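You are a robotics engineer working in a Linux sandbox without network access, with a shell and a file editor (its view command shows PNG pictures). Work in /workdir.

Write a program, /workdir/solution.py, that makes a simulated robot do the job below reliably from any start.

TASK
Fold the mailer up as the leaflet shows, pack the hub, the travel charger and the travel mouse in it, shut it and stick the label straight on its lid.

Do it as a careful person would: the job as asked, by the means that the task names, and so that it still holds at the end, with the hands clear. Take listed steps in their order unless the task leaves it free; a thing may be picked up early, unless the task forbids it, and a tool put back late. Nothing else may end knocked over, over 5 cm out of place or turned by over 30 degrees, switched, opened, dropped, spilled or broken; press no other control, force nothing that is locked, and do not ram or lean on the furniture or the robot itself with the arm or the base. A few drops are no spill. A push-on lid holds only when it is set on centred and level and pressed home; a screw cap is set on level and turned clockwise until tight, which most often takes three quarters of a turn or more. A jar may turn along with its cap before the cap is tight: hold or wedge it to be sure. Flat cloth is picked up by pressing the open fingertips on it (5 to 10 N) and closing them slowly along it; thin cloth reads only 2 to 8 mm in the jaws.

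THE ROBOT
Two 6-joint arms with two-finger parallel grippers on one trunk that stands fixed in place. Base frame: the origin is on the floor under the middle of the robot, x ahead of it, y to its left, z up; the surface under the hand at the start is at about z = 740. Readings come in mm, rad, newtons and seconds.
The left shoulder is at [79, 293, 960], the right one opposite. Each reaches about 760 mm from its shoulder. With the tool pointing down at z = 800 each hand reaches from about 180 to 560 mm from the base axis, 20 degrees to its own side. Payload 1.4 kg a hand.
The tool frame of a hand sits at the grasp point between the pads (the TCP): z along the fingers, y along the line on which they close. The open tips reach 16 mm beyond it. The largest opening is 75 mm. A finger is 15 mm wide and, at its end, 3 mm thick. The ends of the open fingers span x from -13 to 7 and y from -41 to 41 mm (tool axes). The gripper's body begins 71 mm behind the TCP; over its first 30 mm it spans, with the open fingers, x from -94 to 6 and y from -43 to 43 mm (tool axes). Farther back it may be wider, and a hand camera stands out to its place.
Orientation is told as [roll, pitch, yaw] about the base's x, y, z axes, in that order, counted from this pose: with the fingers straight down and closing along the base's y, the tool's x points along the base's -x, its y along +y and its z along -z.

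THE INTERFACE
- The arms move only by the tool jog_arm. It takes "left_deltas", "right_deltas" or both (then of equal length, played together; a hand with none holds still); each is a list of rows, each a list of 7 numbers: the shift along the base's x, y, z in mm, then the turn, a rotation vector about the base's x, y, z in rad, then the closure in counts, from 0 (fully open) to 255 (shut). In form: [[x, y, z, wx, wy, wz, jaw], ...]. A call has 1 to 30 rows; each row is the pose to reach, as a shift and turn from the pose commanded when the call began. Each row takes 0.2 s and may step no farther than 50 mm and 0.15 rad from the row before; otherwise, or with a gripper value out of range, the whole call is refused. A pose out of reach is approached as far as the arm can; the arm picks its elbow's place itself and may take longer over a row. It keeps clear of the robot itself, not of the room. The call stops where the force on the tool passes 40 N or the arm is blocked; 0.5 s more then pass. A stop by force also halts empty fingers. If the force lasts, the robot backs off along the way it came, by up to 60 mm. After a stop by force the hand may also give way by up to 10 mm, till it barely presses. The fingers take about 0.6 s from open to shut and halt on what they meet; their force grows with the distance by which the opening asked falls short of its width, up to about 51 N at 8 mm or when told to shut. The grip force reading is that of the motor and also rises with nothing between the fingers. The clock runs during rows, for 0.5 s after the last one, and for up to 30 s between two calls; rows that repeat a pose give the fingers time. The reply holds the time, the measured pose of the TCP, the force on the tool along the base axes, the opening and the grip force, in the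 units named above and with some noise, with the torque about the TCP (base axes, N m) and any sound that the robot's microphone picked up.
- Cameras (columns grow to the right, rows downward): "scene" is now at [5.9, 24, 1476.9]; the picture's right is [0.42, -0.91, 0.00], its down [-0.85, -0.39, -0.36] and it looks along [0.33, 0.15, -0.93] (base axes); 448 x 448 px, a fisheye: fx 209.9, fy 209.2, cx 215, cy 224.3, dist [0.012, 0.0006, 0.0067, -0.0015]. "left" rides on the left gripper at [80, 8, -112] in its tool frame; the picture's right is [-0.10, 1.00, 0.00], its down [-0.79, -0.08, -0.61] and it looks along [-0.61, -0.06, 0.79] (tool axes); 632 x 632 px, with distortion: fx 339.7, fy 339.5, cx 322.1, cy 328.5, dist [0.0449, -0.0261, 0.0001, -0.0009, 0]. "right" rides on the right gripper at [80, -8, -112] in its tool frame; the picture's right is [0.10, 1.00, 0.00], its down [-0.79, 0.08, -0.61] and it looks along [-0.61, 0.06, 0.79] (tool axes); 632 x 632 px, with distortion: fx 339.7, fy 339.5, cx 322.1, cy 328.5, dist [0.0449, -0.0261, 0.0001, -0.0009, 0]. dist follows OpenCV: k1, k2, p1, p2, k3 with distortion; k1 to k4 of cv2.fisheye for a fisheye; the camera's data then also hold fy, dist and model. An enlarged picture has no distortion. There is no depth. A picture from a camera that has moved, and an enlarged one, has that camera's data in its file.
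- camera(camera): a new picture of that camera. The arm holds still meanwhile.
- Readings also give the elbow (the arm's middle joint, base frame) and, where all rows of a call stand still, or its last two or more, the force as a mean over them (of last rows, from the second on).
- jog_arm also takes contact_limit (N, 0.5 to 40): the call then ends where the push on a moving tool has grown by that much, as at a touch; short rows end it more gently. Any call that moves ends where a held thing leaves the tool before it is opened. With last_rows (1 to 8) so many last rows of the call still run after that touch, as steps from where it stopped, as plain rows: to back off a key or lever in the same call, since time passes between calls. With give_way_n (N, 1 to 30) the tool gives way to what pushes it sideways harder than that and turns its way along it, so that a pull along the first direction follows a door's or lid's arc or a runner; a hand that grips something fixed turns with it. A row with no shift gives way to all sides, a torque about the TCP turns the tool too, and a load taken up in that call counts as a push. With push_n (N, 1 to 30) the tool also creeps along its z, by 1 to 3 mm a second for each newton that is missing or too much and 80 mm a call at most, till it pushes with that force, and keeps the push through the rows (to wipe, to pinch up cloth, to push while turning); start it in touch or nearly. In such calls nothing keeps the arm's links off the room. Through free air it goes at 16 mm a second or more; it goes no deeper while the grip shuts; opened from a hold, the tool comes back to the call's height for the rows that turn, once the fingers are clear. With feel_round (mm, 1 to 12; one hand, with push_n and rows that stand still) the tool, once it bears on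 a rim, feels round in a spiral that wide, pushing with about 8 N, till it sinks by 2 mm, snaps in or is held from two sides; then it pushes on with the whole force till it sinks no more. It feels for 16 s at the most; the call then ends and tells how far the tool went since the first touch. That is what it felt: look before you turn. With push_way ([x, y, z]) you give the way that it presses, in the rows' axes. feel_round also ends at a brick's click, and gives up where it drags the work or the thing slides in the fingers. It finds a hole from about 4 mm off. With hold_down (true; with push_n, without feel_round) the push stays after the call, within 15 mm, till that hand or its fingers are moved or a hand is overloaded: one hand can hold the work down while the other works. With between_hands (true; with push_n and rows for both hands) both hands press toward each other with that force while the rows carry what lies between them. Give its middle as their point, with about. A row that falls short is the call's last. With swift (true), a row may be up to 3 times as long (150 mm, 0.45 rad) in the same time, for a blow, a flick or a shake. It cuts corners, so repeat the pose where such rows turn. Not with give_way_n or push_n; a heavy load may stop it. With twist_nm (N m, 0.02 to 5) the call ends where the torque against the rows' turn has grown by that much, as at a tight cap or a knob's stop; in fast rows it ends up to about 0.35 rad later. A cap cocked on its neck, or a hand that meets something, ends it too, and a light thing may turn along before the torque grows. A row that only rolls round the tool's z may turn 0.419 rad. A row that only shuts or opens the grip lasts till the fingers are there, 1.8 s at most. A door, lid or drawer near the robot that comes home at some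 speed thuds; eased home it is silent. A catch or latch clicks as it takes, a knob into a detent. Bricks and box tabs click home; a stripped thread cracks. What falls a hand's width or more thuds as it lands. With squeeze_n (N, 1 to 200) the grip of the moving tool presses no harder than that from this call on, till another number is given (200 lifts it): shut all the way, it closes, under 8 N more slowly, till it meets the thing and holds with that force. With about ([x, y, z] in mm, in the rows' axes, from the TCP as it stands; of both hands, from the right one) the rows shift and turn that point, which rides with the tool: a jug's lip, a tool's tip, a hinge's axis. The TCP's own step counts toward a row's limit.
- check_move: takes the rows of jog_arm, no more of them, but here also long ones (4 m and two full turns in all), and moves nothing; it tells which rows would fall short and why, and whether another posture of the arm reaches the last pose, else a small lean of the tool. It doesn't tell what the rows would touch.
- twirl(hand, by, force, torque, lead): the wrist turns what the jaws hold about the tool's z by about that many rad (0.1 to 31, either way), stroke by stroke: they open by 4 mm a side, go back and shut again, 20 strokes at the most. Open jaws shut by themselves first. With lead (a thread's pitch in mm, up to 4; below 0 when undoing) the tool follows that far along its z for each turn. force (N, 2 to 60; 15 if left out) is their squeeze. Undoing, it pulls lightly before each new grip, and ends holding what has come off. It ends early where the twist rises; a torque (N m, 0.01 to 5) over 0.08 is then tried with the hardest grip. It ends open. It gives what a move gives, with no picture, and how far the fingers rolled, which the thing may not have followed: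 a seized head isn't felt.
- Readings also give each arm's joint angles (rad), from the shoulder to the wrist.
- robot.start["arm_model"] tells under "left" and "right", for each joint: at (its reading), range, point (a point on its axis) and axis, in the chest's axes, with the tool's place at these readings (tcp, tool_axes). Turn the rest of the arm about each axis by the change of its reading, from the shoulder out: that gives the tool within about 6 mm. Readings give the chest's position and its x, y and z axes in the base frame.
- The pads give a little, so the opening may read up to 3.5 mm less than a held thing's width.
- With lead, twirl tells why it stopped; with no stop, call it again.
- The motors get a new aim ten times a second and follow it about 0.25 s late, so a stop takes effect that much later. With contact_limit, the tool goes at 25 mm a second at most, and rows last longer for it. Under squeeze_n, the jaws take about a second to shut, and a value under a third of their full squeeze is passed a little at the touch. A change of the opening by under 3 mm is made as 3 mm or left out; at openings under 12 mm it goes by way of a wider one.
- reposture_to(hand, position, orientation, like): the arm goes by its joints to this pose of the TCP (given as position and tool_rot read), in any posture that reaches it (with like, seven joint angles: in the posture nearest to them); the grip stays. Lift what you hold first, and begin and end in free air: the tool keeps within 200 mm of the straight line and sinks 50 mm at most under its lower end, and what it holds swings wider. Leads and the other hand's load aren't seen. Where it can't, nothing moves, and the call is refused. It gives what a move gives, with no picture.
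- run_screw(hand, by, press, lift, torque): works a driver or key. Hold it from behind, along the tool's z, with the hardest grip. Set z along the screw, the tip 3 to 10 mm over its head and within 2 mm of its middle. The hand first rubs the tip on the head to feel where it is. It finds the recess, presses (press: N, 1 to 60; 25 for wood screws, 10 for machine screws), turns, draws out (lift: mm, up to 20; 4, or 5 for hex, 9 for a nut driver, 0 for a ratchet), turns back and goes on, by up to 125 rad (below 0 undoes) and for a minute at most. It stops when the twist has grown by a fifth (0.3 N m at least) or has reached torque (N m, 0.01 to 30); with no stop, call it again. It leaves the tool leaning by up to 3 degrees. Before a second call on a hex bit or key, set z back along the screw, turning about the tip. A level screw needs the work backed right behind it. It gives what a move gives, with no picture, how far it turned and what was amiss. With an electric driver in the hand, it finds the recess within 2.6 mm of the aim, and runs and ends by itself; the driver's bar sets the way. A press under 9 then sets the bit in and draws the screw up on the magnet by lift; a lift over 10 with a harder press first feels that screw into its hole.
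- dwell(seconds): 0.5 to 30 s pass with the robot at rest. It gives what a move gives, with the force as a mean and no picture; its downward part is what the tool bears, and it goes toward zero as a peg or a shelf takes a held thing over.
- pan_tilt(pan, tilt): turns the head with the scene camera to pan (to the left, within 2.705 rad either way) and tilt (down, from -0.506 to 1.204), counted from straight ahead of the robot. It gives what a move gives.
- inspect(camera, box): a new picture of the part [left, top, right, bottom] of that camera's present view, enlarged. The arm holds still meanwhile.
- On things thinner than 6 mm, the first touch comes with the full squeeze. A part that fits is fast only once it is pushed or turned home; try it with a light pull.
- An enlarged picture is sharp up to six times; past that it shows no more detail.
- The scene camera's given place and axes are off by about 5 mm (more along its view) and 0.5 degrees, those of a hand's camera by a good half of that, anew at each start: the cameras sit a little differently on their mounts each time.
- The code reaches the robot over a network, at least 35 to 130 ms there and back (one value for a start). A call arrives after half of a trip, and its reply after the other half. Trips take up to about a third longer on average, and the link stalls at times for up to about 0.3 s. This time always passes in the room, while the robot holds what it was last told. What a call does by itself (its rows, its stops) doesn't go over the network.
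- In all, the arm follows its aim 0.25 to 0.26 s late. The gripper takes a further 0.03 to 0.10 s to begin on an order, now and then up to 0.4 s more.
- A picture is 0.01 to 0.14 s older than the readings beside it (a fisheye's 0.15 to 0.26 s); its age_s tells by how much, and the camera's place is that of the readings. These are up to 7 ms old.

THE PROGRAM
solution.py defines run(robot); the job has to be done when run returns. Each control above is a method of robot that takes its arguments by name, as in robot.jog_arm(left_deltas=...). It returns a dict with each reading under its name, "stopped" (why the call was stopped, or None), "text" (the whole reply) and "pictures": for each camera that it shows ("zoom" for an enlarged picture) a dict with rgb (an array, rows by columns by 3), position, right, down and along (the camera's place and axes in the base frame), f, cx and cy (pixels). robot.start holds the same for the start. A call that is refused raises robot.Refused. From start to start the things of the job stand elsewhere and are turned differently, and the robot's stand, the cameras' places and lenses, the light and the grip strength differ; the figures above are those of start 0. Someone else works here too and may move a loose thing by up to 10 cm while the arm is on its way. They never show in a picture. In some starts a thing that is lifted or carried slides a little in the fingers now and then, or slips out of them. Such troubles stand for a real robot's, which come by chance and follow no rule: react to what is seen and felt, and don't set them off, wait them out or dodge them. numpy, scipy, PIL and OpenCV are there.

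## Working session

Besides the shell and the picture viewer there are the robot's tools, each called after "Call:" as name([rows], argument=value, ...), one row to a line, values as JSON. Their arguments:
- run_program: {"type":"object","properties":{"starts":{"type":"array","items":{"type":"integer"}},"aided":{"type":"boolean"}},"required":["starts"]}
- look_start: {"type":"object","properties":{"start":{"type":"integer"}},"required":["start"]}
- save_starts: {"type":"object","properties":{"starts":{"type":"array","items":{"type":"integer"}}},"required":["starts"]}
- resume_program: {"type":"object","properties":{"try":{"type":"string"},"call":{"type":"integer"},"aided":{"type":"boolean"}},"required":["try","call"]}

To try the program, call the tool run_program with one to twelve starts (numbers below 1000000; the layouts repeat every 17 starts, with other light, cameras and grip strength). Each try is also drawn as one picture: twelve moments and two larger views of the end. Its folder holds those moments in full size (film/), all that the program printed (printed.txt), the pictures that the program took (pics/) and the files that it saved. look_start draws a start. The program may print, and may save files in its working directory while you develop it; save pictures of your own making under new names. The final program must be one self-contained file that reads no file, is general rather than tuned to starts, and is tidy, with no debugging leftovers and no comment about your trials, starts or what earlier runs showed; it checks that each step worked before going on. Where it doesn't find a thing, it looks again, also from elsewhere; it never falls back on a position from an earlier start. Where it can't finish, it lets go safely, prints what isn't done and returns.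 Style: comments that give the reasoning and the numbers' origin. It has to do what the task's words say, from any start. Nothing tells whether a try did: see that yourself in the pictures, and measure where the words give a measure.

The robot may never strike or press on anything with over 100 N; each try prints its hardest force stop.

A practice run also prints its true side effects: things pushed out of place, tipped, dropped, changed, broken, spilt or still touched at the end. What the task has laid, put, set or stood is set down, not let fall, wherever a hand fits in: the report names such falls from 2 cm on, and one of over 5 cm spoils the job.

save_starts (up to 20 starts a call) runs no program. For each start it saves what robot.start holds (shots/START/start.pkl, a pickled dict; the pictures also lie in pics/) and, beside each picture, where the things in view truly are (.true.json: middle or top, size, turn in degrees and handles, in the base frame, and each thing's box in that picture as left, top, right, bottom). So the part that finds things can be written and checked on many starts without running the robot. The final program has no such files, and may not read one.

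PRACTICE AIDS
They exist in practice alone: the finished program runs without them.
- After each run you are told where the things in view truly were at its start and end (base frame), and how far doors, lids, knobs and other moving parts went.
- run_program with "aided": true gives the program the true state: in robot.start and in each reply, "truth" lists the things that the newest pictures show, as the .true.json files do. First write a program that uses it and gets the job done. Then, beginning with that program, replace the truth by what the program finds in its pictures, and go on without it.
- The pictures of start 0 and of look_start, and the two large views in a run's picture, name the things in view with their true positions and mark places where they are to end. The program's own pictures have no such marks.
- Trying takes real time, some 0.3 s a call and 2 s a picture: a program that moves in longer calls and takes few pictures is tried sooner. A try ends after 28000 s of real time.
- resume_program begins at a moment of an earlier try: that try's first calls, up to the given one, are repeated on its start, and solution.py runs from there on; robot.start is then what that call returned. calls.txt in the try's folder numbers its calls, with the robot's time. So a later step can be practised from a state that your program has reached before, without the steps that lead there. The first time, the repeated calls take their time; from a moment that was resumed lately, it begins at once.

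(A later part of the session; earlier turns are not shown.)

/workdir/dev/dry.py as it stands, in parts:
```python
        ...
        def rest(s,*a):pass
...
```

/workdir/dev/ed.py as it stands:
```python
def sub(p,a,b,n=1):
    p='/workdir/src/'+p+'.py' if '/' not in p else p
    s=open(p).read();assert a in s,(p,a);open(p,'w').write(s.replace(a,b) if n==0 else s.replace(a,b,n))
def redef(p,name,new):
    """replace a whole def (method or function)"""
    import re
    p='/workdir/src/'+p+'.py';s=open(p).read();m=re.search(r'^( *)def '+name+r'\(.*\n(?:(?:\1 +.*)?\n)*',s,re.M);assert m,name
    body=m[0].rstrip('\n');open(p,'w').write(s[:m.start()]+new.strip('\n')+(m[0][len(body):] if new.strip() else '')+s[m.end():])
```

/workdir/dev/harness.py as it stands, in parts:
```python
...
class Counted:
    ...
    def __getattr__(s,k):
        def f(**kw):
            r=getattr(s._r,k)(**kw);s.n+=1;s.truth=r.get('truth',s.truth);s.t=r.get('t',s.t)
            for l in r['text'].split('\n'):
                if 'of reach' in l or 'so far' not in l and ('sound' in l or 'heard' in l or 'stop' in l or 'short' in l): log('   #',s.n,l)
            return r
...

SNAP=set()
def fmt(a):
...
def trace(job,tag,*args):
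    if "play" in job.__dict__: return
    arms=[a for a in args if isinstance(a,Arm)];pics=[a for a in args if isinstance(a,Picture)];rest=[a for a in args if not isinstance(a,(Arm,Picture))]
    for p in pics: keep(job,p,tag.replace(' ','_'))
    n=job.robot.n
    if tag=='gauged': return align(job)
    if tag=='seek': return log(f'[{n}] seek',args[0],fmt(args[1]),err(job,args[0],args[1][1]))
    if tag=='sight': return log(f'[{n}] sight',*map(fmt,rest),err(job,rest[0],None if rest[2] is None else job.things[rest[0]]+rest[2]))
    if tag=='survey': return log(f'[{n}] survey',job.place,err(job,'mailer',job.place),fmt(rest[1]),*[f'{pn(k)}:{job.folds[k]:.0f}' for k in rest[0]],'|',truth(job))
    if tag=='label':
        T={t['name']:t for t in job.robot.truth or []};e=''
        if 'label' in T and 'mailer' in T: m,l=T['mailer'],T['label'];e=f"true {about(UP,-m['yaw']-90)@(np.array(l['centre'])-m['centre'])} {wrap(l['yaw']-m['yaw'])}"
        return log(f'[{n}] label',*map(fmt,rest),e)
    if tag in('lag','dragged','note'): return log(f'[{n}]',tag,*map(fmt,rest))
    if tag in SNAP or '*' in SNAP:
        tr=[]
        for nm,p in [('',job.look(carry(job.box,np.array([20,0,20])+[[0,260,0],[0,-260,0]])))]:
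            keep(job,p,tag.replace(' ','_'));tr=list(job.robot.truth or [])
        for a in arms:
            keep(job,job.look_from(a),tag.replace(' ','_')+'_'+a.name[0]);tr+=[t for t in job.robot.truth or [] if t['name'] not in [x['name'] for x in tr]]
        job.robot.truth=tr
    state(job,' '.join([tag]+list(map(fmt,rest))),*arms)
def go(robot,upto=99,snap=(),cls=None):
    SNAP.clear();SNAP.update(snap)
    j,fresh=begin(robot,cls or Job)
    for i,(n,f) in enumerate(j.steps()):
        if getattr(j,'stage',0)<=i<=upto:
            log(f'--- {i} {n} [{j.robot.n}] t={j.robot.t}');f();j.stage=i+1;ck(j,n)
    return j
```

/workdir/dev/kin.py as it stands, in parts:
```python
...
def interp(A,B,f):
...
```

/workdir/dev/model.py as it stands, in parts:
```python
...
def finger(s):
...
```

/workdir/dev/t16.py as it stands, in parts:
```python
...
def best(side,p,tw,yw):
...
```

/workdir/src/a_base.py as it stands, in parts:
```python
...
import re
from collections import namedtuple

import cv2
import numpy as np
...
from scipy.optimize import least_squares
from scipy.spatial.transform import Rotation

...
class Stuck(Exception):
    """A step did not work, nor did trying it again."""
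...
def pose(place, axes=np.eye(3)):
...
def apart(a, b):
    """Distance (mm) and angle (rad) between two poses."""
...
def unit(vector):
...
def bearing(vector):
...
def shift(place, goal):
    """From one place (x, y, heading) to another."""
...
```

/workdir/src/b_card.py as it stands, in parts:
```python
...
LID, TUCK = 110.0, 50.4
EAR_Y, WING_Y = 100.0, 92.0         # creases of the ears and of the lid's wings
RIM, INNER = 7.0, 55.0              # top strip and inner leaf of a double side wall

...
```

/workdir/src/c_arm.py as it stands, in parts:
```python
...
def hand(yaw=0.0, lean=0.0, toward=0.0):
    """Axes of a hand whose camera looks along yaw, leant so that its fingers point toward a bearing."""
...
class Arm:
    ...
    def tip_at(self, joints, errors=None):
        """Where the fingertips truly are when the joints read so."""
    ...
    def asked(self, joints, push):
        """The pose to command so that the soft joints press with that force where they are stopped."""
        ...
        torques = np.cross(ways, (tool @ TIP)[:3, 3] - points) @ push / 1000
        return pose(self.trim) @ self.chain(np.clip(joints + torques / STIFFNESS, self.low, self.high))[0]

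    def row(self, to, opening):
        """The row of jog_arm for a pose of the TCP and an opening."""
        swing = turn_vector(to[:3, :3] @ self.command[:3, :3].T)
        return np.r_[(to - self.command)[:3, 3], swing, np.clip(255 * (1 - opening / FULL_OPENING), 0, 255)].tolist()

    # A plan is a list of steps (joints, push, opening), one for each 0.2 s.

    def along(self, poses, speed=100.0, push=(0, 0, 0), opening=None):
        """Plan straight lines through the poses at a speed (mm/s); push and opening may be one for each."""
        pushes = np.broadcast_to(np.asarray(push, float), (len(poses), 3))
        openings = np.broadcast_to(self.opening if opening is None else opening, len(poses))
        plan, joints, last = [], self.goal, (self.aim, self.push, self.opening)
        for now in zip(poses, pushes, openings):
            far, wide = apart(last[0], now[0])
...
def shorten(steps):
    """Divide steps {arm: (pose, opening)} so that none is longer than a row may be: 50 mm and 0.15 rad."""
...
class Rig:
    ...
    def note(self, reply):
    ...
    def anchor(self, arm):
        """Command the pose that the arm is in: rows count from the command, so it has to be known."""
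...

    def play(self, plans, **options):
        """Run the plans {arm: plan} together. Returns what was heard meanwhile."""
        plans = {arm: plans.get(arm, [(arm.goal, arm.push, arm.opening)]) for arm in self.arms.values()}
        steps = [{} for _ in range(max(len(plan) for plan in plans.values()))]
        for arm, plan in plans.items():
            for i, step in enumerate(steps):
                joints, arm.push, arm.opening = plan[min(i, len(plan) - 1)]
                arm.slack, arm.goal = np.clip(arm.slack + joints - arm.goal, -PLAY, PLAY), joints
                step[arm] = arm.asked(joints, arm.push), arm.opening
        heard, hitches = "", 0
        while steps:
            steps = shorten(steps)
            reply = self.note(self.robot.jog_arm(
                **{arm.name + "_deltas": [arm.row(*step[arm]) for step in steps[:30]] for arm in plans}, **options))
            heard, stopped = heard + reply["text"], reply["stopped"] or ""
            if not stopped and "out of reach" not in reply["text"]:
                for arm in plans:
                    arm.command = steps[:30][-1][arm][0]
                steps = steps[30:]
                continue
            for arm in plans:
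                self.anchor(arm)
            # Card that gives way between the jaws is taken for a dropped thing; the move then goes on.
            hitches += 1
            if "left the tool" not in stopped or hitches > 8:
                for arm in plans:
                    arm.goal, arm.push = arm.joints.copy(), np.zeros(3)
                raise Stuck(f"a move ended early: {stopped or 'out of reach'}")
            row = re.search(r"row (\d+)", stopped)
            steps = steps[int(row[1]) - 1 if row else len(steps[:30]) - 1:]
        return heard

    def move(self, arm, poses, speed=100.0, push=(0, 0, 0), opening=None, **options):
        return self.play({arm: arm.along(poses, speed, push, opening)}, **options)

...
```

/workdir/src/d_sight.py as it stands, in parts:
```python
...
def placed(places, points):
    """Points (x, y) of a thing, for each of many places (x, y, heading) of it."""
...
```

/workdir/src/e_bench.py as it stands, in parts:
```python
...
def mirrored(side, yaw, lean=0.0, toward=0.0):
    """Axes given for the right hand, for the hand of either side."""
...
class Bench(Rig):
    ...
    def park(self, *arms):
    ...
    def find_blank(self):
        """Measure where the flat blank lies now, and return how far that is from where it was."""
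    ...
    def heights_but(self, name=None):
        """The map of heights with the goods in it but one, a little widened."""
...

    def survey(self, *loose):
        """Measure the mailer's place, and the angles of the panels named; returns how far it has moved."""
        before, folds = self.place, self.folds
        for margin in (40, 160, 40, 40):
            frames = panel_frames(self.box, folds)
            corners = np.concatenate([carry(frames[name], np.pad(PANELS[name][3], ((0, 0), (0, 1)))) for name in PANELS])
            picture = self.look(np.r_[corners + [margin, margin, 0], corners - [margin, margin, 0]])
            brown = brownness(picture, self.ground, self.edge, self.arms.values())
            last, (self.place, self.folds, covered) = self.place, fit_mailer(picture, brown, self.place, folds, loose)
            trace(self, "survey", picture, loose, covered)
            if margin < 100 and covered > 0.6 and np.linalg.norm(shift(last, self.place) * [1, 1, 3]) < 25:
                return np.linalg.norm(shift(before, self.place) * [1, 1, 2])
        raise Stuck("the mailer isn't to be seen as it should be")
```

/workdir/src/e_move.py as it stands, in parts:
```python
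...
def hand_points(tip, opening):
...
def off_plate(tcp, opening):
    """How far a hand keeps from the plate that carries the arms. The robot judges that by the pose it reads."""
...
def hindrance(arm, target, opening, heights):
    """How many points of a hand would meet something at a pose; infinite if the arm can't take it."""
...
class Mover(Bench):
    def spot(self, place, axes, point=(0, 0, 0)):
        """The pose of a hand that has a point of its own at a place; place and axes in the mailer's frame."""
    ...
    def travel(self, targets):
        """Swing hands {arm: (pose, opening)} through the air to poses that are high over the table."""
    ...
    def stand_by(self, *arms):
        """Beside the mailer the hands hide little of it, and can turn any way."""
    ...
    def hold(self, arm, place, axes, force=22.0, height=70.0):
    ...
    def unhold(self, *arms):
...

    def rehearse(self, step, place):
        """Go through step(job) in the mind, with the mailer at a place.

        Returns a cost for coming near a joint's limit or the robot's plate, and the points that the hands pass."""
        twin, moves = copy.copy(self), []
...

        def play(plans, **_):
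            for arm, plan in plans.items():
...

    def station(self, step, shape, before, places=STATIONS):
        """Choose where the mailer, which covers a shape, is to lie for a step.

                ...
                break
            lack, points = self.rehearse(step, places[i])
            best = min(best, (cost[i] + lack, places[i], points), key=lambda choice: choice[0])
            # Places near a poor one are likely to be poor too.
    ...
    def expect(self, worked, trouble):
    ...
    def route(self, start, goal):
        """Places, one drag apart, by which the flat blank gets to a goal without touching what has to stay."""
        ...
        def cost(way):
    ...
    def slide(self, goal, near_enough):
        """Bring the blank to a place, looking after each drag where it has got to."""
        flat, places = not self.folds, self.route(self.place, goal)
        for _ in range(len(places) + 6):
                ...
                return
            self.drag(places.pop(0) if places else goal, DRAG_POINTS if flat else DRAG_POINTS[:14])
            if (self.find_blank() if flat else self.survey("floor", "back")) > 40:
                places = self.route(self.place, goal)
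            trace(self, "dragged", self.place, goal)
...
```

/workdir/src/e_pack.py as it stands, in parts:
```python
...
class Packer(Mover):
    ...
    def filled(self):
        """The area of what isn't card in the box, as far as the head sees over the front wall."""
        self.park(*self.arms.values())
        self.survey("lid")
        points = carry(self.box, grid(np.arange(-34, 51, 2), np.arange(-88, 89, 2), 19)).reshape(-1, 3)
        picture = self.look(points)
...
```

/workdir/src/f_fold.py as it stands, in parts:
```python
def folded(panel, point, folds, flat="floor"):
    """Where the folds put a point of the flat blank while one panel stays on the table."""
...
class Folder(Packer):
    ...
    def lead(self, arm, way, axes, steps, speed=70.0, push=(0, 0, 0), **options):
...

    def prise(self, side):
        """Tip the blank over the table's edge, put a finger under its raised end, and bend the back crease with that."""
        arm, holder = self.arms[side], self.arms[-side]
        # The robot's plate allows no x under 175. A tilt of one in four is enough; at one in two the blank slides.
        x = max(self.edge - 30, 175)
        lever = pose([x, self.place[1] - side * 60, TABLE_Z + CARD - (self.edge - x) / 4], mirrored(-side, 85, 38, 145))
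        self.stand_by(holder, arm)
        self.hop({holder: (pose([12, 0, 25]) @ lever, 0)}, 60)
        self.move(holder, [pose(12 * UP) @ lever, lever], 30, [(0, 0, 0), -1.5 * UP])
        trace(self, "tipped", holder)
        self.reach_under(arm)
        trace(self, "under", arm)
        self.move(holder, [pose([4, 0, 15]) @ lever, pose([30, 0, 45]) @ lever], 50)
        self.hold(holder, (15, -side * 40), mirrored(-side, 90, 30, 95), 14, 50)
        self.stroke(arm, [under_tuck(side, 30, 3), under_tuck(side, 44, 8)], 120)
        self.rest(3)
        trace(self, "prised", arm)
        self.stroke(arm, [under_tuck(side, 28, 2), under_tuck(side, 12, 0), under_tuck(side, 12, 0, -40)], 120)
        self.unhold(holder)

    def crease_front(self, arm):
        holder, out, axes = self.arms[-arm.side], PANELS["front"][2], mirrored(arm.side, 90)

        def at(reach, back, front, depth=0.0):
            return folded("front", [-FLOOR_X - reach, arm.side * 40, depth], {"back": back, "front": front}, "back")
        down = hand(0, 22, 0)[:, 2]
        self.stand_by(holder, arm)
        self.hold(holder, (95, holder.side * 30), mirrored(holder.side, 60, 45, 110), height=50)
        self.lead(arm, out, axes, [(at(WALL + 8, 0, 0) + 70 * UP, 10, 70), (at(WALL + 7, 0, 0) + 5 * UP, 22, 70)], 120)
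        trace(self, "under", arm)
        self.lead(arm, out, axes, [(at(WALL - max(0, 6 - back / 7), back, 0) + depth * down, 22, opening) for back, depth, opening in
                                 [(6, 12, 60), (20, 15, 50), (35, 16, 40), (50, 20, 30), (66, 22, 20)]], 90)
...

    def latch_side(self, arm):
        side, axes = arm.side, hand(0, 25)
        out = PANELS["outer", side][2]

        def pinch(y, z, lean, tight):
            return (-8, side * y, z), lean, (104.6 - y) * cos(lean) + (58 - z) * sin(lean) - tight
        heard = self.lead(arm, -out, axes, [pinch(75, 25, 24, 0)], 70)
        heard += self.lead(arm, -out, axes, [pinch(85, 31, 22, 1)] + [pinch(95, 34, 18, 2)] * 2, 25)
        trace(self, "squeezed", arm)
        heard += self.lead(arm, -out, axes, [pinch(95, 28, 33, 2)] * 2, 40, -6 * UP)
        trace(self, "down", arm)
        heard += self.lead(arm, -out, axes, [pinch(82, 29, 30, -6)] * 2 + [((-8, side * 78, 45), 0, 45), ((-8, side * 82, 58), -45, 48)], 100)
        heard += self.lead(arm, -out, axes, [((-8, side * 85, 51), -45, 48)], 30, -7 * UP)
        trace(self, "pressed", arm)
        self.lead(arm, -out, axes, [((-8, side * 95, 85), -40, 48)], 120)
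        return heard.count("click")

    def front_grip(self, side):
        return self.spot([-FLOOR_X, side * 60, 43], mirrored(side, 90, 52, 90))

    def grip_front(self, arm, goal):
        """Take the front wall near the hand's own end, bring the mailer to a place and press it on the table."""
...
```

```bash
cd /workdir/dev && tail -12 ../runs/082_start3/log.txt | cut -c1-220; ls ../ck | grep 082_start3; cat > t36.py <<'E'
from dry import *
j,n=pickle.load(open(sorted(glob.glob('/workdir/ck/082_start3_*'),key=os.path.getmtime)[-1],'rb'))
print(j.place,j.stations,j.edge,j.things)
goal=j.route(j.place,j.stations[1])[0];points=DRAG_POINTS[:14];print(goal)
tracks=placed(np.linspace(j.place,j.place+shift(j.place,goal),6),points)
tracks += (tracks - tracks.mean(0)) * (0.17 + 2 / (np.linalg.norm(tracks[5] - tracks[0], axis=1)[:, None] + 1))
heights=j.heights_but()
for arm in j.arms.values():
    for i in np.argsort(-(arm.side * tracks[..., 1]).min(0))[:8]:
        out = tracks[:, i] - arm.points[0, :2]
        lean = np.interp(np.linalg.norm(out, axis=1).max(), [380, 620], [0, 45])
        axes = hand(bearing(out[3]) - arm.side * 30, lean, bearing(out[3]))
        way = [pose([*point, TABLE_Z + CARD], axes) for point in tracks[:, i]]
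        tried = [way[0], way[3], way[5], pose(100 * UP) @ way[0], pose(30 * UP) @ way[5]]
        print(arm.name,points[i],tracks[0,i],tracks[:, i, 0].min() > j.edge + 12,[hindrance(arm, at, 0, heights) for at in tried])
E
python3 t36.py
```

```text
[161] dragged [241.9 -11.7   0.2] [239.5 -10.    0. ]
[166] tipped: box 237,-15,756 h0 TILT 21 B~20 F~-21 | l off [-0.6  0.5 -0.9] F [1 0 1] g0.0
[167] under: box 237,-15,755 h0 TILT 20 B~19 F~-20 | r off [-0.7  0.1 -0.2] F [-3  0  1] g0.0
[172] prised: box 231,-9,741 h6 B~0 F~-0 | r off [ 0.3 -2.3 -2.7] F [ 1  0 -1] g0.0
[177] survey [230.4  -5.7   5.8] err[-1.1  0.   0. ] 0.98 floor:14 back:14 | box 231,-9,742 h6 B~0 F~-0
CHECKPOINT opening the blank 082_start3 178
--- 3 the front and back walls [178] t=265.3
   # 179 left hand out of reach, approached as far as the arm can: row 17 (row 17: the arm would meet the other arm; short by 9.0 mm and 0.017 rad)
EXC Stuck('a move ended early: out of reach') [('sol', 4), ('har', 145), ('i_j', 60), ('e_m', 206), ('e_m', 180), ('e_m', 57), ('c_a', 222)]
[183] exc: box 231,-9,742 h6 B~0 F~-0
[183] exc: box 231,-9,742 h6 B~0 F~-0 | l off [0.4 0.4 0.1] F [0 0 0] g0.0 | r off [ 0.3 -0.4  0.2] F [-1 -2 -1] g0.0
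[array([124. , -36.1, 127.4]), array([  20.2, -183.2,  101.8])]
082_start3_148_t212.3.pkl
082_start3_178_t265.3.pkl
082_start3_56_t84.2.pkl
[230.4  -5.7   5.8] (array([239.5, -10. ,   0. ]), array([355., -10.,  -5.]), array([355., -10.,  -5.]), array([365.,  20.,  10.]), array([365.,  20.,  10.])) 201.0 {'label': array([ 391.6, -407.6,  -22.4]), 'travel mouse': array([533.1, 215.4,  -9.3]), 'travel charger': array([ 261. , -428.6,  -73.1]), 'hub': array([426.5, 349.9, -32. ])}
[355. -10.  -5.]
left [-30 185] [167.2 175.1] False [inf, np.int64(0), np.int64(0), inf, np.int64(0)]
left [ 30 185] [226.9 182.2] True [inf, np.int64(0), np.int64(0), np.int64(0), np.int64(0)]
left [-30 130] [173.7 120.4] False [inf, np.int64(0), np.int64(0), inf, np.int64(0)]
left [ 30 130] [233.3 127.5] True [inf, np.int64(0), np.int64(0), np.int64(0), np.int64(0)]
left [-85 122] [119.9 105.9] False [inf, np.int64(0), np.int64(0), inf, np.int64(0)]
left [ 0 60] [211.8  54.4] False [inf, np.int64(0), np.int64(0), np.int64(0), np.int64(0)]
left [-85  40] [129.6  24.4] False [inf, np.int64(0), np.int64(0), inf, np.int64(0)]
left [-85 -40] [139.  -55.2] False [inf, inf, np.int64(0), inf, np.int64(0)]
right [ -30 -185] [ 210.8 -192.8] False [np.int64(0), np.int64(0), np.int64(0), np.int64(0), np.int64(0)]
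right [  30 -185] [ 270.4 -185.6] True [np.int64(0), np.int64(0), np.int64(0), np.int64(0), np.int64(0)]
right [ -30 -130] [ 204.3 -138.1] False [inf, np.int64(0), np.int64(0), np.int64(0), np.int64(0)]
right [  30 -130] [ 264.  -130.9] True [np.int64(0), np.int64(0), np.int64(0), np.int64(0), np.int64(0)]
right [ -85 -122] [ 148.7 -136.7] False [inf, np.int64(0), np.int64(0), inf, np.int64(0)]
right [  0 -60] [225.9 -64.9] True [np.int64(0), np.int64(0), np.int64(0), np.int64(0), np.int64(0)]
right [-85 -40] [139.  -55.2] False [inf, np.int64(0), np.int64(0), inf, np.int64(0)]
right [-85  40] [129.6  24.4] False [inf, np.int64(0), np.int64(0), inf, np.int64(0)]
```

```bash
cd /workdir && sed -n '/--- 5/,$p' runs/082_start1/log.txt | cut -c1-210; for r in 081_start6 081_start7 082_start2 081_start2; do echo $r; sed -n '/--- 4/,/--- 6/p' runs/$r/log.txt | grep -E "roll|squeezed|down|pressed|click|left the" | cut -c1-170|sed -E 's/ [LR][FB]e=[-0-9]+//g'; done
```

```text
--- 5 the second side wall [216] t=422.4
[222] survey [375.5  -1.5   4.6] err[ 1.6  0.2 -0. ] 0.98 lid:8 | box 370,3,742 h5 B=88 F=89 LBe=90 LFe=90 Li=98 Lo=90 Lt=81 Lw=-1 RFe=-3
[222] front gripped: box 370,3,742 h5 B=88 F=89 LBe=90 LFe=90 Li=98 Lo=90 Lt=81 Lw=-1 RFe=-3 | l off [-1.   1.3 -1.2] F [-1  2 12] g2.3
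[225] ear over: box 370,3,742 h5 B~88 F=89 LBe=90 LFe=90 Li=98 Lo=90 Lt=81 RFe=152 | r off [-0.1 -1.2  3.2] F [ 1 -1  0] g0.0
[229] ear over: box 370,3,742 h5 B=89 F=89 LFe=90 Li=98 Lo=90 Lt=81 RBe=140 RFe=89 Rw=-2 | r off [ 1.3 -1.4  5.1] F [-2 -2  1] g0.0
[232] lifted: box 368,1,756 h5 TILT 4 B~89 F=90 LBe=90 LFe=90 Li=98 Lo=90 Lt=81 Lw=-1
[235] raised: box 369,3,742 h5 F=90 LFe=90 Li=98 Lo=90 Lt=81 RFe=89 Ri=7 Ro=80 Rt=8 Rw=-1
[236] roll: box 369,3,741 h5 B~89 F=90 LFe=90 Li=98 Lo=90 Lt=81 RBe=90 RFe=90 Ri=37 Ro=90 Rt=99 | r off [0.4 2.7 4.2] F [-1  0  2] g39.0
   # 240 stopped in row 6 (right hand): the held thing left the tool; the commanded pose is now the measured one
[243] squeezed: box 370,7,741 h6 B=89 F=90 Lw=-1 RBe=90 RFe=90 Ri=112 Ro=90 Rt=68 Rw=-1 lid=5 | r off [1.9 3.6 4.1] F [0 2 4] g13.8
[244] down: box 370,4,741 h6 B=89 F=90 Lw=-1 RBe=90 RFe=90 Ri=110 Ro=90 Rt=69 Rw=-1 lid=5 | r off [0.2 2.5 2.1] F [2 1 7] g21.8
[246] pressed: box 371,10,741 h6 B=89 F=90 Lt=81 Lw=-1 RBe=87 RFe=88 Ri=66 Ro=55 Rt=53 Rw=-1 | r off [-1.1  1.   5.2] F [-2 -2  9] g49.7
EXC Stuck("the side wall's tabs didn't click") [('sol', 4), ('har', 145), ('i_j', 88), ('f_f', 281), ('e_m', 139)]
[250] exc: box 371,8,747 h7 TILT 3 B~89 F=90 Lo=90 Lt=81 Lw=-1 RBe=86 RFe=88 Ri=64 Ro=52 Rt=53 Rw=-1
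[250] exc: box 371,8,747 h7 TILT 3 B~89 F=90 Lo=90 Lt=81 Lw=-1 RBe=86 RFe=88 Ri=64 Ro=52 Rt=53 Rw=-1 | l off [-1.9 -1.7 -0.3] F [ 0 -1  0] g30.4 | r off [-2.3 -0.3  2.2] F [ 0  1 -2] g49.1
[array([-29.9, 211.2, 109.7]), array([ -10.3, -113.7,   71.8])]
081_start6
[280] roll: box 382,-30,741 h0 B~86 F=86 Ri=47 Ro=90 Rt=98 | r off [ 1.4  4.3 -1.9] F [-1 -1  2] g37.4
[282] squeezed: box 381,-30,741 h0 B~86 F~86 Ri=112 Ro=90 Rt=68 | r off [ 1.7  2.1 -1.1] F [0 1 3] g15.5
[283] down: box 382,-30,741 h0 B=86 F~86 Ri=102 Ro=90 Rt=78 | r off [-3.8  2.6 -7.6] F [ 1 -3  7] g26.3
   # 285 heard: click, click
[285] pressed: box 382,-30,741 h0 B=86 F~86 Ri=98 Ro=90 Rt=81 | r off [-2.5  0.2 -5.3] F [0 1 4] g48.8
[315] roll: box 391,-32,741 h-25 B~89 F=90 Li=49 Lo=89 Lt=98 Ri=98 Ro=90 Rt=81 | l off [ 0.2  1.  -1.2] F [-2  1  1] g36.6
   # 319 stopped in row 6 (left hand): the held thing left the tool; the commanded pose is now the measured one
[322] squeezed: box 398,-44,741 h-27 B=89 F=90 Li=109 Lo=90 Lt=71 Lw=-1 lid=6 | l off [12.5 -4.4  3.8] F [-1 -3 11] g13.7
[323] down: box 398,-42,741 h-27 B=89 F=90 Li=103 Lo=90 Lt=77 Lw=-1 Rt=81 | l off [-0.9 -4.2 -7. ] F [-1  3  5] g25.5
   # 325 heard: click, click
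[325] pressed: box 398,-42,752 h-27 TILT 6 B~89 F=90 Li=98 Lo=90 Lt=81 Lw=-1 Rt=81 | l off [-2.7  1.4 -5. ] F [-3 -1  4] g46.6
081_start7
[217] roll: box 346,-50,742 h-15 B=86 F=86 Li=46 Lo=90 Lt=98 Rw=-2 | l off [ 0.5 -2.8  0.1] F [-2  2  2] g36.6
[219] squeezed: box 346,-51,741 h-15 B=86 F~86 Li=110 Lo=90 Lt=70 Rw=-2 | l off [ 1.4 -0.7  0.9] F [-1 -1  3] g15.5
   # 220 heard: click, click
[220] down: box 346,-51,741 h-15 B=86 F~87 Li=99 Lo=90 Lt=81 Rw=-2 | l off [-0.1 -2.2 -2.6] F [-1  3  7] g23.9
[222] pressed: box 346,-51,742 h-15 B=87 F~88 Li=98 Lo=90 Lt=81 Rw=-2 | l off [-3.3 -0.1 -5.9] F [-1 -2  4] g47.1
[252] roll: box 347,-10,741 h0 B~89 F=90 Li=98 Lo=90 Lt=81 Ri=46 Ro=90 Rt=99 | r off [-0.2  3.4 -1.1] F [-1 -1  2] g37.5
[256] squeezed: box 347,-6,742 h1 B=88 F=90 Lt=81 Ri=105 Ro=90 Rt=75 Rw=-2 | r off [ 1.1  5.1 -1.5] F [-1  1  1] g15.5
   # 257 heard: click, click
[257] down: box 347,-4,741 h1 B=89 F=90 Lt=81 Ri=99 Ro=90 Rt=82 Rw=-1 | r off [-3.8  7.  -6. ] F [-1 -3  7] g24.8
[259] pressed: box 347,-5,750 h1 TILT 5 B=89 F=90 Lt=81 Ri=98 Ro=90 Rt=82 Rw=-1 | r off [-1.7  0.9 -2.8] F [0 1 5] g46.5
082_start2
[263] roll: box 359,-1,742 h-4 B=86 F=86 Li=48 Lo=90 Lt=98 Rw=-2 | l off [-1.1 -2.  -1.1] F [0 2 2] g36.7
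[265] squeezed: box 359,-1,741 h-4 B=86 F~86 Li=110 Lo=90 Lt=70 Rw=-2 | l off [-1.3 -0.6 -0.8] F [0 0 3] g15.8
   # 266 heard: click, click
[266] down: box 359,-1,741 h-4 B=86 F~86 Li=100 Lo=90 Lt=80 Rw=-2 | l off [-1.7 -0.9 -2.4] F [0 4 7] g24.5
[268] pressed: box 360,-1,742 h-4 B=87 F~88 Li=99 Lo=90 Lt=81 Rw=-2 | l off [-3.9 -0.1 -5.7] F [-2 -1  3] g46.6
[298] roll: box 357,-5,741 h11 B~89 F=90 Li=99 Lo=90 Lt=81 Ri=41 Ro=89 Rt=98 | r off [1.9 4.1 2.3] F [-3 -4  0] g38.1
   # 302 stopped in row 6 (right hand): the held thing left the tool; the commanded pose is now the measured one
[305] squeezed: box 356,0,741 h11 B=89 F=90 Lt=81 Ri=109 Ro=90 Rt=71 Rw=-1 | r off [3.2 5.1 2.3] F [-1  2  4] g14.6
[306] down: box 356,-1,741 h12 B=89 F=90 Lt=81 Ri=102 Ro=90 Rt=78 Rw=-1 | r off [-3.1  4.2 -4.3] F [-1 -1  3] g24.7
   # 308 heard: click, click
[308] pressed: box 356,-1,747 h12 TILT 3 B=89 F=90 Lt=81 Ri=98 Ro=90 Rt=81 Rw=-1 | r off [-3.7 -1.7 -3.4] F [2 0 3] g49.1
081_start2
```

```bash
cd /workdir && for r in runs/081_* runs/082_*; do echo -n "$r: "; sed -n '/--- 2/,/--- 3/p' $r/log.txt | grep -E "tipped|under|prised" | sed -E 's/\[[0-9]+\] //; s/\|.*//; s/ F[~=][-0-9]+//; s/ [LR][a-z]+=[-0-9]+//g' | tr '\n' ' '; echo; done; sed -n '/^def brownness/,$p' src/d_sight.py
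```

```text
runs/081_start1: tipped: box 278,-5,758 h1 TILT 29 B~29  under: box 278,-4,757 h1 TILT 28 B~27  prised: box 283,-7,741 h-1 B=36 lid=11  
runs/081_start2: 
runs/081_start4: tipped: box 283,-8,759 h-1 TILT 27 B~26  under: box 283,-8,757 h-1 TILT 25 B~24  prised: box 288,-10,741 h-3 B=36 lid=11  
runs/081_start5: 
runs/081_start6: tipped: box 280,-30,755 h0 TILT 24 B~23  under: box 280,-30,755 h0 TILT 24 B~23  prised: box 285,-28,741 h3 B=37 lid=11  
runs/081_start7: tipped: box 279,-13,759 h-4 TILT 31 B~30  under: box 279,-10,757 h-2 TILT 27 B=-1  prised: box 279,-5,741 h1 B=33 lid=12  
runs/082_start0: 
runs/082_start1: tipped: box 283,-6,752 h1 TILT 17 B~17  under: box 284,-6,751 h1 TILT 16 B~16  prised: box 284,-9,741 h-2 B=36 lid=11  
runs/082_start2: tipped: box 243,-3,753 h-2 TILT 14 B~14  under: box 243,-3,752 h-2 TILT 13 B~12  prised: box 244,1,741 h1 B=37 lid=11  
runs/082_start3: tipped: box 237,-15,756 h0 TILT 21 B~20  under: box 237,-15,755 h0 TILT 20 B~19  prised: box 231,-9,741 h6 B~0  
runs/082_start5: tipped: box 236,-12,753 h-1 TILT 18 B=-1  under: box 236,-12,752 h-1 TILT 17 B=-1  prised: box 240,-15,741 h-3 B=37 lid=11  
runs/082_start8: tipped: box 236,-20,752 h1 TILT 17 B~16  under: box 236,-20,751 h1 TILT 15 B~14  prised: box 237,-18,741 h3 B=36 lid=11  
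def brownness(picture, ground, edge, arms):
    """1 where a picture shows card, -1 where it doesn't, and 0 where an arm or a dark finger may hide some."""
    image = colours(picture, 0.6) - ground
    share = image[..., 1:] @ CARD_TINT / (CARD_TINT @ CARD_TINT)
    # Card seen at a grazing angle keeps only 0.4 of its tint, so an edge lies at half of what is near.
    half = np.clip(cv2.blur(cv2.dilate(share, np.ones((7, 7))), (5, 5)) / 2, 0.2, 0.5)
    brown = np.where(share > 2.5, -1, np.clip(2 * share / half - 2, -1, 1))     # beyond 2.5 it is orange
    hidden = cv2.dilate(((image[..., 0] < -0.75) & (share < 0.1)).astype(np.uint8), np.ones((5, 5)))
    for middle, radius in (ball for arm in arms for ball in arm_balls(arm)):
        depth = carry(invert(picture.frame), middle)[2]
        cv2.circle(hidden, picture.pixels(middle).astype(int).tolist(), int(picture.data["f"] * radius / depth), 1, -1)
    # The room's floor, beyond the table's edge, is brownish too.
    beyond = np.c_[rectangle(100, edge + 3, -600, 600), [TABLE_Z] * 4]
    cv2.fillConvexPoly(hidden, np.int32(picture.pixels(beyond)), 1)
    return np.where(hidden, 0, brown).astype(np.float32)


def silhouette(picture, place, folds):
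    frames = panel_frames(on_table(*place), folds)
    shape = np.zeros(picture.rgb.shape[:2], np.uint8)
    for name, (_, _, _, corners) in PANELS.items():
        slab = np.c_[np.r_[corners, corners], np.repeat([0, CARD], len(corners))]
        hull = cv2.convexHull(np.int32(16 * picture.pixels(carry(frames[name], slab))))
        cv2.fillConvexPoly(shape, hull, 1, shift=4)
    return shape


def fit_mailer(picture, brown, place, folds, loose):
    """The place, and the angles of the loose panels, with which the mailer's silhouette covers the brown.

    Also returns the share of it that does."""
    def state(x):
        return place + x[:3] * [1, 1, 0.4], {**folds, **{name: folds.get(name, 0) + by for name, by in zip(loose, x[3:])}}

    def score(x):
        # A panel whose angle doesn't show keeps the one expected.
        return brown[silhouette(picture, *state(x)) > 0].sum() - 2 * abs(x[3:]).sum()
    ways = np.eye(3 + len(loose))
    x = climb(score, np.r_[ways, -np.diff(ways[3:], axis=0)])       # next panels may turn against each other
    covered = brown[silhouette(picture, *state(x)) > 0]
    return *state(x), np.sum(covered > 0) / max(np.sum(covered != 0), 0.3 * len(covered), 1)
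```

```bash
cd /workdir && python3 -c "
import pickle
D=pickle.load(open('dev/meet2.pkl','rb'))
for s,t in D:
    if 'short' in t: print(t)
print(D[0][1])"; cat runs/0[4-8]*/log.txt | grep -h "of reach, app" | cut -c1-220 | sed -E 's/[0-9]+/N/g' | sort | uniq -c | sort -rn | head -12;  cat runs/0[4-8]*/log.txt | grep -h "# .*stop" | cut -c1-220 | sed -E 's/[0-9]+/N/g' | sort | uniq -c | sort -rn | head
```

```text
right hand would fall short: row 20 (row 20: the arm would meet the other arm; short by 12.0 mm and 0.0 rad; another posture of the arm reaches the last pose)
right hand would fall short: row 19, 20, 21, 22, 23, 24, 25, 26, 27, 28, 29, 30 (row 19: the arm would meet the other arm; short by 14.0 mm and 0.0 rad; another posture of the arm reaches the last pose)
right hand would fall short: row 16, 17, 18, 19, 20, 21, 26, 27, 28, 29, 30 (row 16: the arm would meet the other arm; short by 7.0 mm and 0.0 rad; another posture of the arm reaches the last pose)
left hand would fall short: row 1, 2, 3, 4, 5, 6, 7 (row 1: the arm would meet the other arm; short by 6.0 mm and 0.035 rad; another posture of the arm reaches the last pose)
every row is in reach
      5    # N right hand out of reach, approached as far as the arm can: row N (row N: the arm would meet the other arm; short by N.N mm and N.N rad)
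      4    # N right hand out of reach, approached as far as the arm can: row N (row N: the arm would meet the robot's body; short by N.N mm and N.N rad)
      3    # N left hand out of reach, approached as far as the arm can: row N (row N: the arm would meet the robot's body; short by N.N mm and N.N rad)
      2    # N left hand out of reach, approached as far as the arm can: row N (row N: the arm would meet the other arm; short by N.N mm and N.N rad)
      8    # N stopped in row N (left hand): the held thing left the tool; the commanded pose is now the measured one
      5    # N stopped in row N (right hand): the held thing left the tool; the commanded pose is now the measured one
      5    # N stopped in row N (right hand): the force on the tool passed its limit at N N (the readings are from after the stop); the commanded pose is now the measured one
      4    # N stops so far: N, the hardest at N N
      1    # N stopped (right hand): the held thing left the tool; the commanded pose is now the measured one
```

```bash
cd /workdir/dev
cat > p1.py <<'E'
from ed import *
sub('a_base','from collections import namedtuple\n','from collections import namedtuple\nfrom contextlib import suppress\n')
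sub('c_arm','''    # A plan is a list of steps''','''    def rows_short(self, text):
        """The numbers of the rows of which a reply says that this arm falls short."""
        found = re.search(self.name + r" hand (?:out of reach|would fall short)[^:]*: row ([\\d, ]+)", text)
        return [int(row) for row in found[1].split(",")] if found else []

    # A plan is a list of steps''')
redef('c_arm','play','''
    def play(self, plans, **options):
        """Run the plans {arm: plan} together. Returns what was heard meanwhile."""
        plans = {arm: plans.get(arm, [(arm.goal, arm.push, arm.opening)]) for arm in self.arms.values()}
        steps = [{} for _ in range(max(len(plan) for plan in plans.values()))]
        for arm, plan in plans.items():
            for i, step in enumerate(steps):
                joints, arm.push, arm.opening = plan[min(i, len(plan) - 1)]
                arm.slack, arm.goal = np.clip(arm.slack + joints - arm.goal, -PLAY, PLAY), joints
                step[arm] = arm.asked(joints, arm.push), arm.opening
        heard, hitches = "", 0
        while steps:
            steps = shorten(steps)
            rows, steps = steps[:30], steps[30:]
            reply = self.note(self.robot.jog_arm(
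                **{arm.name + "_deltas": [arm.row(*row[arm]) for row in rows] for arm in plans}, **options))
            heard, trouble = heard + reply["text"], reply["stopped"]
            for arm in plans:
                arm.command = rows[-1][arm][0]
                if reply["stopped"] or len(rows) in arm.rows_short(reply["text"]):
                    # A push is asked for as up to 30 mm beyond the touch, so less than that is no miss.
                    if not trouble and not steps and apart(arm.reading, arm.command)[0] > 30:
                        trouble = "out of reach"
                    self.anchor(arm)
            if trouble and "left the tool" in trouble and hitches < 8:
                # Card that gives way between the jaws is taken for a dropped thing; the move then goes on.
                row = re.search(r"row (\\d+)", trouble)
                steps, hitches = rows[int(row[1]) - 1 if row else -1:] + steps, hitches + 1
            elif trouble:
                for arm in plans:
                    arm.goal, arm.push = arm.joints.copy(), np.zeros(3)
                raise Stuck(f"a move ended early: {trouble}")
        return heard
''')
sub('e_bench','''    def survey(self, *loose):''','''    def locate(self):
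        """Look for the mailer in the shape that it has by now; returns how far it has moved."""
        if not self.folds:
            return self.find_blank()
        return self.survey("floor", "back") if "floor" in self.folds else self.survey("lid")

    def survey(self, *loose):''')
redef('e_move','rehearse','''
    def withdraw(self):
        """Let go of whatever the hands touch, draw them out the way that their fingers point, and park them."""
        for arm in self.arms.values():
            with suppress(Stuck):
                if arm.opening == 0 and arm.gap > 20:       # goods are set down first
                    self.move(arm, [pose((TABLE_Z + 4 - arm.tip[2, 3]) * UP) @ arm.tip], 25, contact_limit=8)
            with suppress(Stuck):
                self.move(arm, [arm.tip] * 3, opening=min(arm.gap + 14, FULL_OPENING), squeeze_n=200)
                self.move(arm, [arm.aim @ pose([0, 0, -50])])
        self.park(*self.arms.values())

    def insist(self, step, tries=4):
        """Do a step; where it goes wrong, let go, see how the mailer lies, and begin it again."""
        for _ in range(tries - 1):
            try:
                return step()
            except Stuck as trouble:
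                print(f"Trying again, as {trouble}.")
                trace(self, "trouble", trouble, *self.arms.values())
                self.withdraw()
                self.locate()
        return step()

    def rehearse(self, step, place):
        """Go through step(job) in the mind, with the mailer at a place.

        Returns a cost for coming near a joint's limit or the robot's plate, the points that the
        hands pass, and the moments {side: (joints, push, opening)} of the whole step."""
        twin, moves, moments = copy.copy(self), [], []
        twin.place, twin.arms = np.array(place), {side: copy.copy(arm) for side, arm in self.arms.items()}

        def play(plans, **_):
            for i in range(max(len(plan) for plan in plans.values())):
                for arm in (arm for arm in plans if i < len(plans[arm])):
                    moves.append((arm, *plans[arm][i]))
                    arm.joints, arm.push, arm.opening = plans[arm][i]
                    arm.goal = arm.joints
                moments.append({side: (arm.goal, arm.push, arm.opening) for side, arm in twin.arms.items()})
            return "heard: click, click"
        twin.play = play
        twin.settle = twin.rest = twin.survey = twin.expect = twin.straighten = twin.sight = lambda *_: True
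        try:
            twin.stand_by(*twin.arms.values())
            del moves[:], moments[:-1]
            step(twin)
        except Stuck:
            return np.inf, None, None
        leeway = min(arm.leeway(joints) for arm, joints, _, _ in moves)
        plate = min(off_plate(arm.asked(joints, push), opening) for arm, joints, push, opening in moves)
        points = np.concatenate([hand_points(arm.tip_at(joints), opening) for arm, joints, _, opening in moves])
        return 3000 * max(0, 0.05 - leeway) + 20 * max(0, 14 - plate), points, moments

    def clashes(self, moments):
        """In how many of the moments the robot would hold one arm off the other. Only it knows that, so it is asked."""
        steps = [{arm: (arm.asked(*moment[side][:2]), moment[side][2]) for side, arm in self.arms.items()}
                 for moment in moments[::2]]
        close, count = [step for step in steps if apart(*(to for to, _ in step.values()))[0] < 230], 0
        for i in range(0, len(close), 20):
            rows = {arm.name + "_deltas": [arm.row(*step[arm]) for step in steps[:1] + close[i:i + 20]] for arm in steps[0]}
            text = self.robot.check_move(**rows)["text"]
            if "other arm" in text:
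                count += 2 * max(len(arm.rows_short(text)) for arm in steps[0])
        return count
''')
sub('e_move','''            lack, points = self.rehearse(step, places[i])
''','''            lack, points, moments = self.rehearse(step, places[i])
            if cost[i] + lack < best[0] and (count := self.clashes(moments)):
                lack += 60 + 5 * count
''')
redef('e_move','drag','''
    def drag_way(self, arm, tracks, other):
        """The poses of a hand along the track farthest out on its side that it can follow, clear of the other's way."""
        heights = self.heights_but()
        for track in sorted(tracks, key=lambda track: -min(arm.side * track[:, 1])):
            out = track - arm.points[0, :2]
            # Beyond 400 mm from its shoulder a hand has to lean outward.
            lean = np.interp(np.linalg.norm(out, axis=1).max(), [380, 620], [0, 45])
            for twist in (30, 65) if track[:, 0].min() > self.edge + 12 else ():
                axes = hand(bearing(out[3]) - arm.side * twist, lean, bearing(out[3]))
                way = [pose([*point, TABLE_Z + CARD], axes) for point in track]
                tried = [way[0], way[3], way[5], pose(100 * UP) @ way[0], pose(30 * UP) @ way[5]]
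                if (all(cdist(hand_points(a, 0), hand_points(b, 0)).min() > 35 for a, b in zip(way, other))
                        and not any(hindrance(arm, at, 0, heights) for at in tried)):
                    return way
        raise Stuck("the blank is out of reach")

    def drag(self, goal, points):
        """Drag the blank to a place under two fingertips."""
        tracks = placed(np.linspace(self.place, self.place + shift(self.place, goal), 6), points)
        # A fingertip creeps over the card by 2 mm and a sixth of its way, so it starts that much behind.
        tracks += (tracks - tracks.mean(0)) * (0.17 + 2 / (np.linalg.norm(tracks[5] - tracks[0], axis=1)[:, None] + 1))
        ways, way = {}, []
        for arm in self.arms.values():
            ways[arm] = way = self.drag_way(arm, tracks.swapaxes(0, 1), way)
        self.travel({arm: (pose(100 * UP) @ way[0], 0) for arm, way in ways.items()})
        self.hop({arm: (pose(25 * UP) @ way[0], 0) for arm, way in ways.items()})
        self.play({arm: arm.along(way[:1] * 2, 50, [(0, 0, 0), -8 * UP]) for arm, way in ways.items()})
        # The push is right only at the height where the card stopped the finger.
        slips = {arm: arm.tip[:3, 3] - way[0][:3, 3] for arm, way in ways.items()}
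        ways = {arm: pose(slips[arm] * UP) @ way for arm, way in ways.items()}
        # The table's friction takes 3 N; what the soft arms still lag is then made up.
        pulls = {arm: 3 * unit(np.diff(way, axis=0)[:, :3, 3]) - 8 * UP for arm, way in ways.items()}
        self.play({arm: arm.along(way[1:], 80, pulls[arm]) for arm, way in ways.items()})
        for _ in range(4):
            lags = {arm: (way[-1][:3, 3] + slips[arm] - arm.tip[:3, 3]) * [1, 1, 0] for arm, way in ways.items()}
            if max(map(np.linalg.norm, lags.values())) < 2:
                break
            with suppress(Stuck):
                self.play({arm: arm.along([pose(lag) @ arm.aim], 40, arm.push) for arm, lag in lags.items()})
        self.unhold(*ways)
        self.place = np.array(goal, float)
        self.park(*ways)
''')
sub('a_base','from scipy.spatial.transform','from scipy.spatial.distance import cdist\nfrom scipy.spatial.transform')
sub('e_move','''(self.find_blank() if flat else self.survey("floor", "back")) > 40''','self.locate() > 40')
sub('e_move','flat, places = not self.folds, self.route(self.place, goal)','places = self.route(self.place, goal)')
sub('e_move','DRAG_POINTS if flat else DRAG_POINTS[:14]','DRAG_POINTS[:14] if self.folds else DRAG_POINTS')
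redef('f_fold','prise','''
    def prise(self, side):
        """Tip the blank over the table's edge, put a finger under its raised end, and bend the back crease with that."""
        arm, holder, axes = self.arms[side], self.arms[-side], mirrored(side, -5, 52, 85)

        def under(back, lid=0.0, inboard=25.0):
            # The jaws stay open: on the lower finger's pad the card doesn't slide off sideways.
            place = folded("tuck", [234, side * (TUCK_Y - inboard), -22], {"back": back, "lid": lid})
            return self.spot(place, axes, (0, side * FULL_OPENING / 2, 0))
        # The robot's plate allows no x under 175. A tilt of one in four is enough; at one in two the blank slides.
        x = max(self.edge - 30, 175)
        lever = pose([x, self.place[1] - side * 60, TABLE_Z + CARD - (self.edge - x) / 4], mirrored(-side, 85, 38, 145))
        self.stand_by(holder, arm)
        self.hop({holder: (pose([12, 0, 25]) @ lever, 0)}, 60)
        self.move(holder, [pose(12 * UP) @ lever, lever], 30, [(0, 0, 0), -1.5 * UP])
        trace(self, "tipped", holder)
        self.move(arm, [pose(75 * UP) @ under(18, 0, -45), under(18, 0, -20), under(18)], 150, opening=FULL_OPENING)
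        trace(self, "under", arm)
        self.move(holder, [pose([4, 0, 15]) @ lever, pose([30, 0, 45]) @ lever], 50)
        self.hold(holder, (15, -side * 40), mirrored(-side, 90, 30, 95), 14, 50)
        self.move(arm, [under(30, 3), under(44, 8)], 120)
        self.rest(2)
        trace(self, "prised", arm)
        self.folds = {"back": 20, "lid": 6}
        self.survey("back")
        bent, self.folds = self.folds["back"] > 18, {}
        self.move(arm, [under(28, 2), under(12), under(12, 0, -40)], 120)
        self.unhold(holder)
        self.expect(bent, "the back crease didn't bend")
        self.folds = {"floor": 4, "back": 14}
''')
sub('b_card','EAR_Y, WING_Y = 100.0, 92.0         # creases of the ears and of the lid\'s wings','EAR_Y, WING_Y = 100.0, 92.0         # creases of the ears and of the lid\'s wings\nTUCK_Y = 87.3                       # end of the tuck flap')
redef('f_fold','latch_side','''
    def latch_side(self, arm):
        side, axes = arm.side, hand(0, 25)
        out = PANELS["outer", side][2]

        def pinch(y, z, lean, tight):
            return (-8, side * y, z), lean, (104.6 - y) * cos(lean) + (58 - z) * sin(lean) - tight
        heard = self.lead(arm, -out, axes, [pinch(75, 25, 24, 0)], 70)
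        heard += self.lead(arm, -out, axes, [pinch(85, 31, 22, 1), pinch(93, 34, 18, 1)], 25)
        for tight, force in ((5, 7), (7, 10), (10, 14)):
            heard += self.lead(arm, -out, axes, [pinch(96, 34, 18, tight - 1)] * 3, 25)
            trace(self, "squeezed", arm)
            heard += self.lead(arm, -out, axes, [pinch(96, 28, 35, tight - 1)] * 2, 40, -force * UP)
            trace(self, "down", arm)
            if heard.count("click") >= 2:
                break
            heard += self.lead(arm, -out, axes, [pinch(93, 28, 35, -3)] * 2 + [pinch(93, 34, 18, -2)], 60)
        self.lead(arm, -out, axes, [pinch(84, 31, 30, -8)] * 2 + [((-8, side * 80, 70), 10, 45)], 100)
        trace(self, "pressed", arm)
        return heard.count("click")
''')
sub('i_job','''        self.park(*self.arms.values())
        self.folds = {"floor": 4, "back": 14}
        self.survey("floor", "back")''','''        self.park(*self.arms.values())
        self.locate()''')
sub('/workdir/dev/harness.py',"t={j.robot.t}');f();","t={j.robot.t}');(j.insist(f,TRIES[0]) if i>1 else f());")
sub('/workdir/dev/harness.py',"SNAP=set()","SNAP=set();TRIES=[2]")
sub('/workdir/dev/harness.py',"if tag in SNAP or","if tag in SNAP or tag=='trouble' or")
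sub('/workdir/dev/harness.py',"if 'of reach' in l or","if k=='check_move': continue\n                if 'of reach' in l or")
E
python3 p1.py; cat t25.py; cat maps.py | head -30
```

```text
from maps import *
import harness
harness.trace=lambda j,t,*a: None if 'play' in j.__dict__ else print('  ',*map(fmt,a),end='')
ims=[]
for s in sys.argv[2:]:
    j=job(s,'079');j.__class__=Job;t=time.time();print(s,end='');need=j.plan();print(' %.0fs'%(time.time()-t));ex=[placed(p,OUTLINE) for p in j.route(j.place,j.stations[0])];old=dict(j.things)
    for n in GOODS[::-1]:
        p=j.things[n];c=j.choose_grasp(n,p,True)[0]
        if np.any(need&patch(footprint(n,p))) or c>=30:
            g=j.choose_grasp(n,p,False);j.things[n]=j.free_spot(n,g[1],g[3],need);ex.append(footprint(n,j.things[n]));print('     ',n,c,g[0],g[1].name,g[3:],j.things[n])
    j.things=old;ims.append(cv2.resize(mapim(j,ex,need),None,fx=1.3,fy=1.3))
sheet(ims,3,sys.argv[1])
from model import *
def job(s,run='*',n='*'):
    f=sorted(glob.glob(f'/workdir/ck/{run}_start{s}_{n}_*.pkl'),key=os.path.getmtime)[-1];return pickle.load(open(f,'rb'))[0]
def px(p): return np.int32(np.c_[cells(p)[::-1]])
def mapim(j,extra=(),needed=None):
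    im=np.dstack([230-j.heights*2]*3).astype('u1').copy();im[MAP_X<j.edge]=(150,120,120)
    if needed is not None: im[...,0][needed>0]//=2
    cv2.fillPoly(im,[px(placed(j.place,OUTLINE))],(90,150,200))
    for n,p in j.things.items(): cv2.fillPoly(im,[px(footprint(n,p))],(200,80,0) if n!='label' else (255,255,255))
    for p in extra: cv2.polylines(im,[px(p)],True,(0,0,200))
    return im[::-1,::-1].copy()
if __name__=='__main__':
    sheet([cv2.resize(mapim(job(s,sys.argv[1])),None,fx=1.3,fy=1.3) for s in sys.argv[2:]],3)
```

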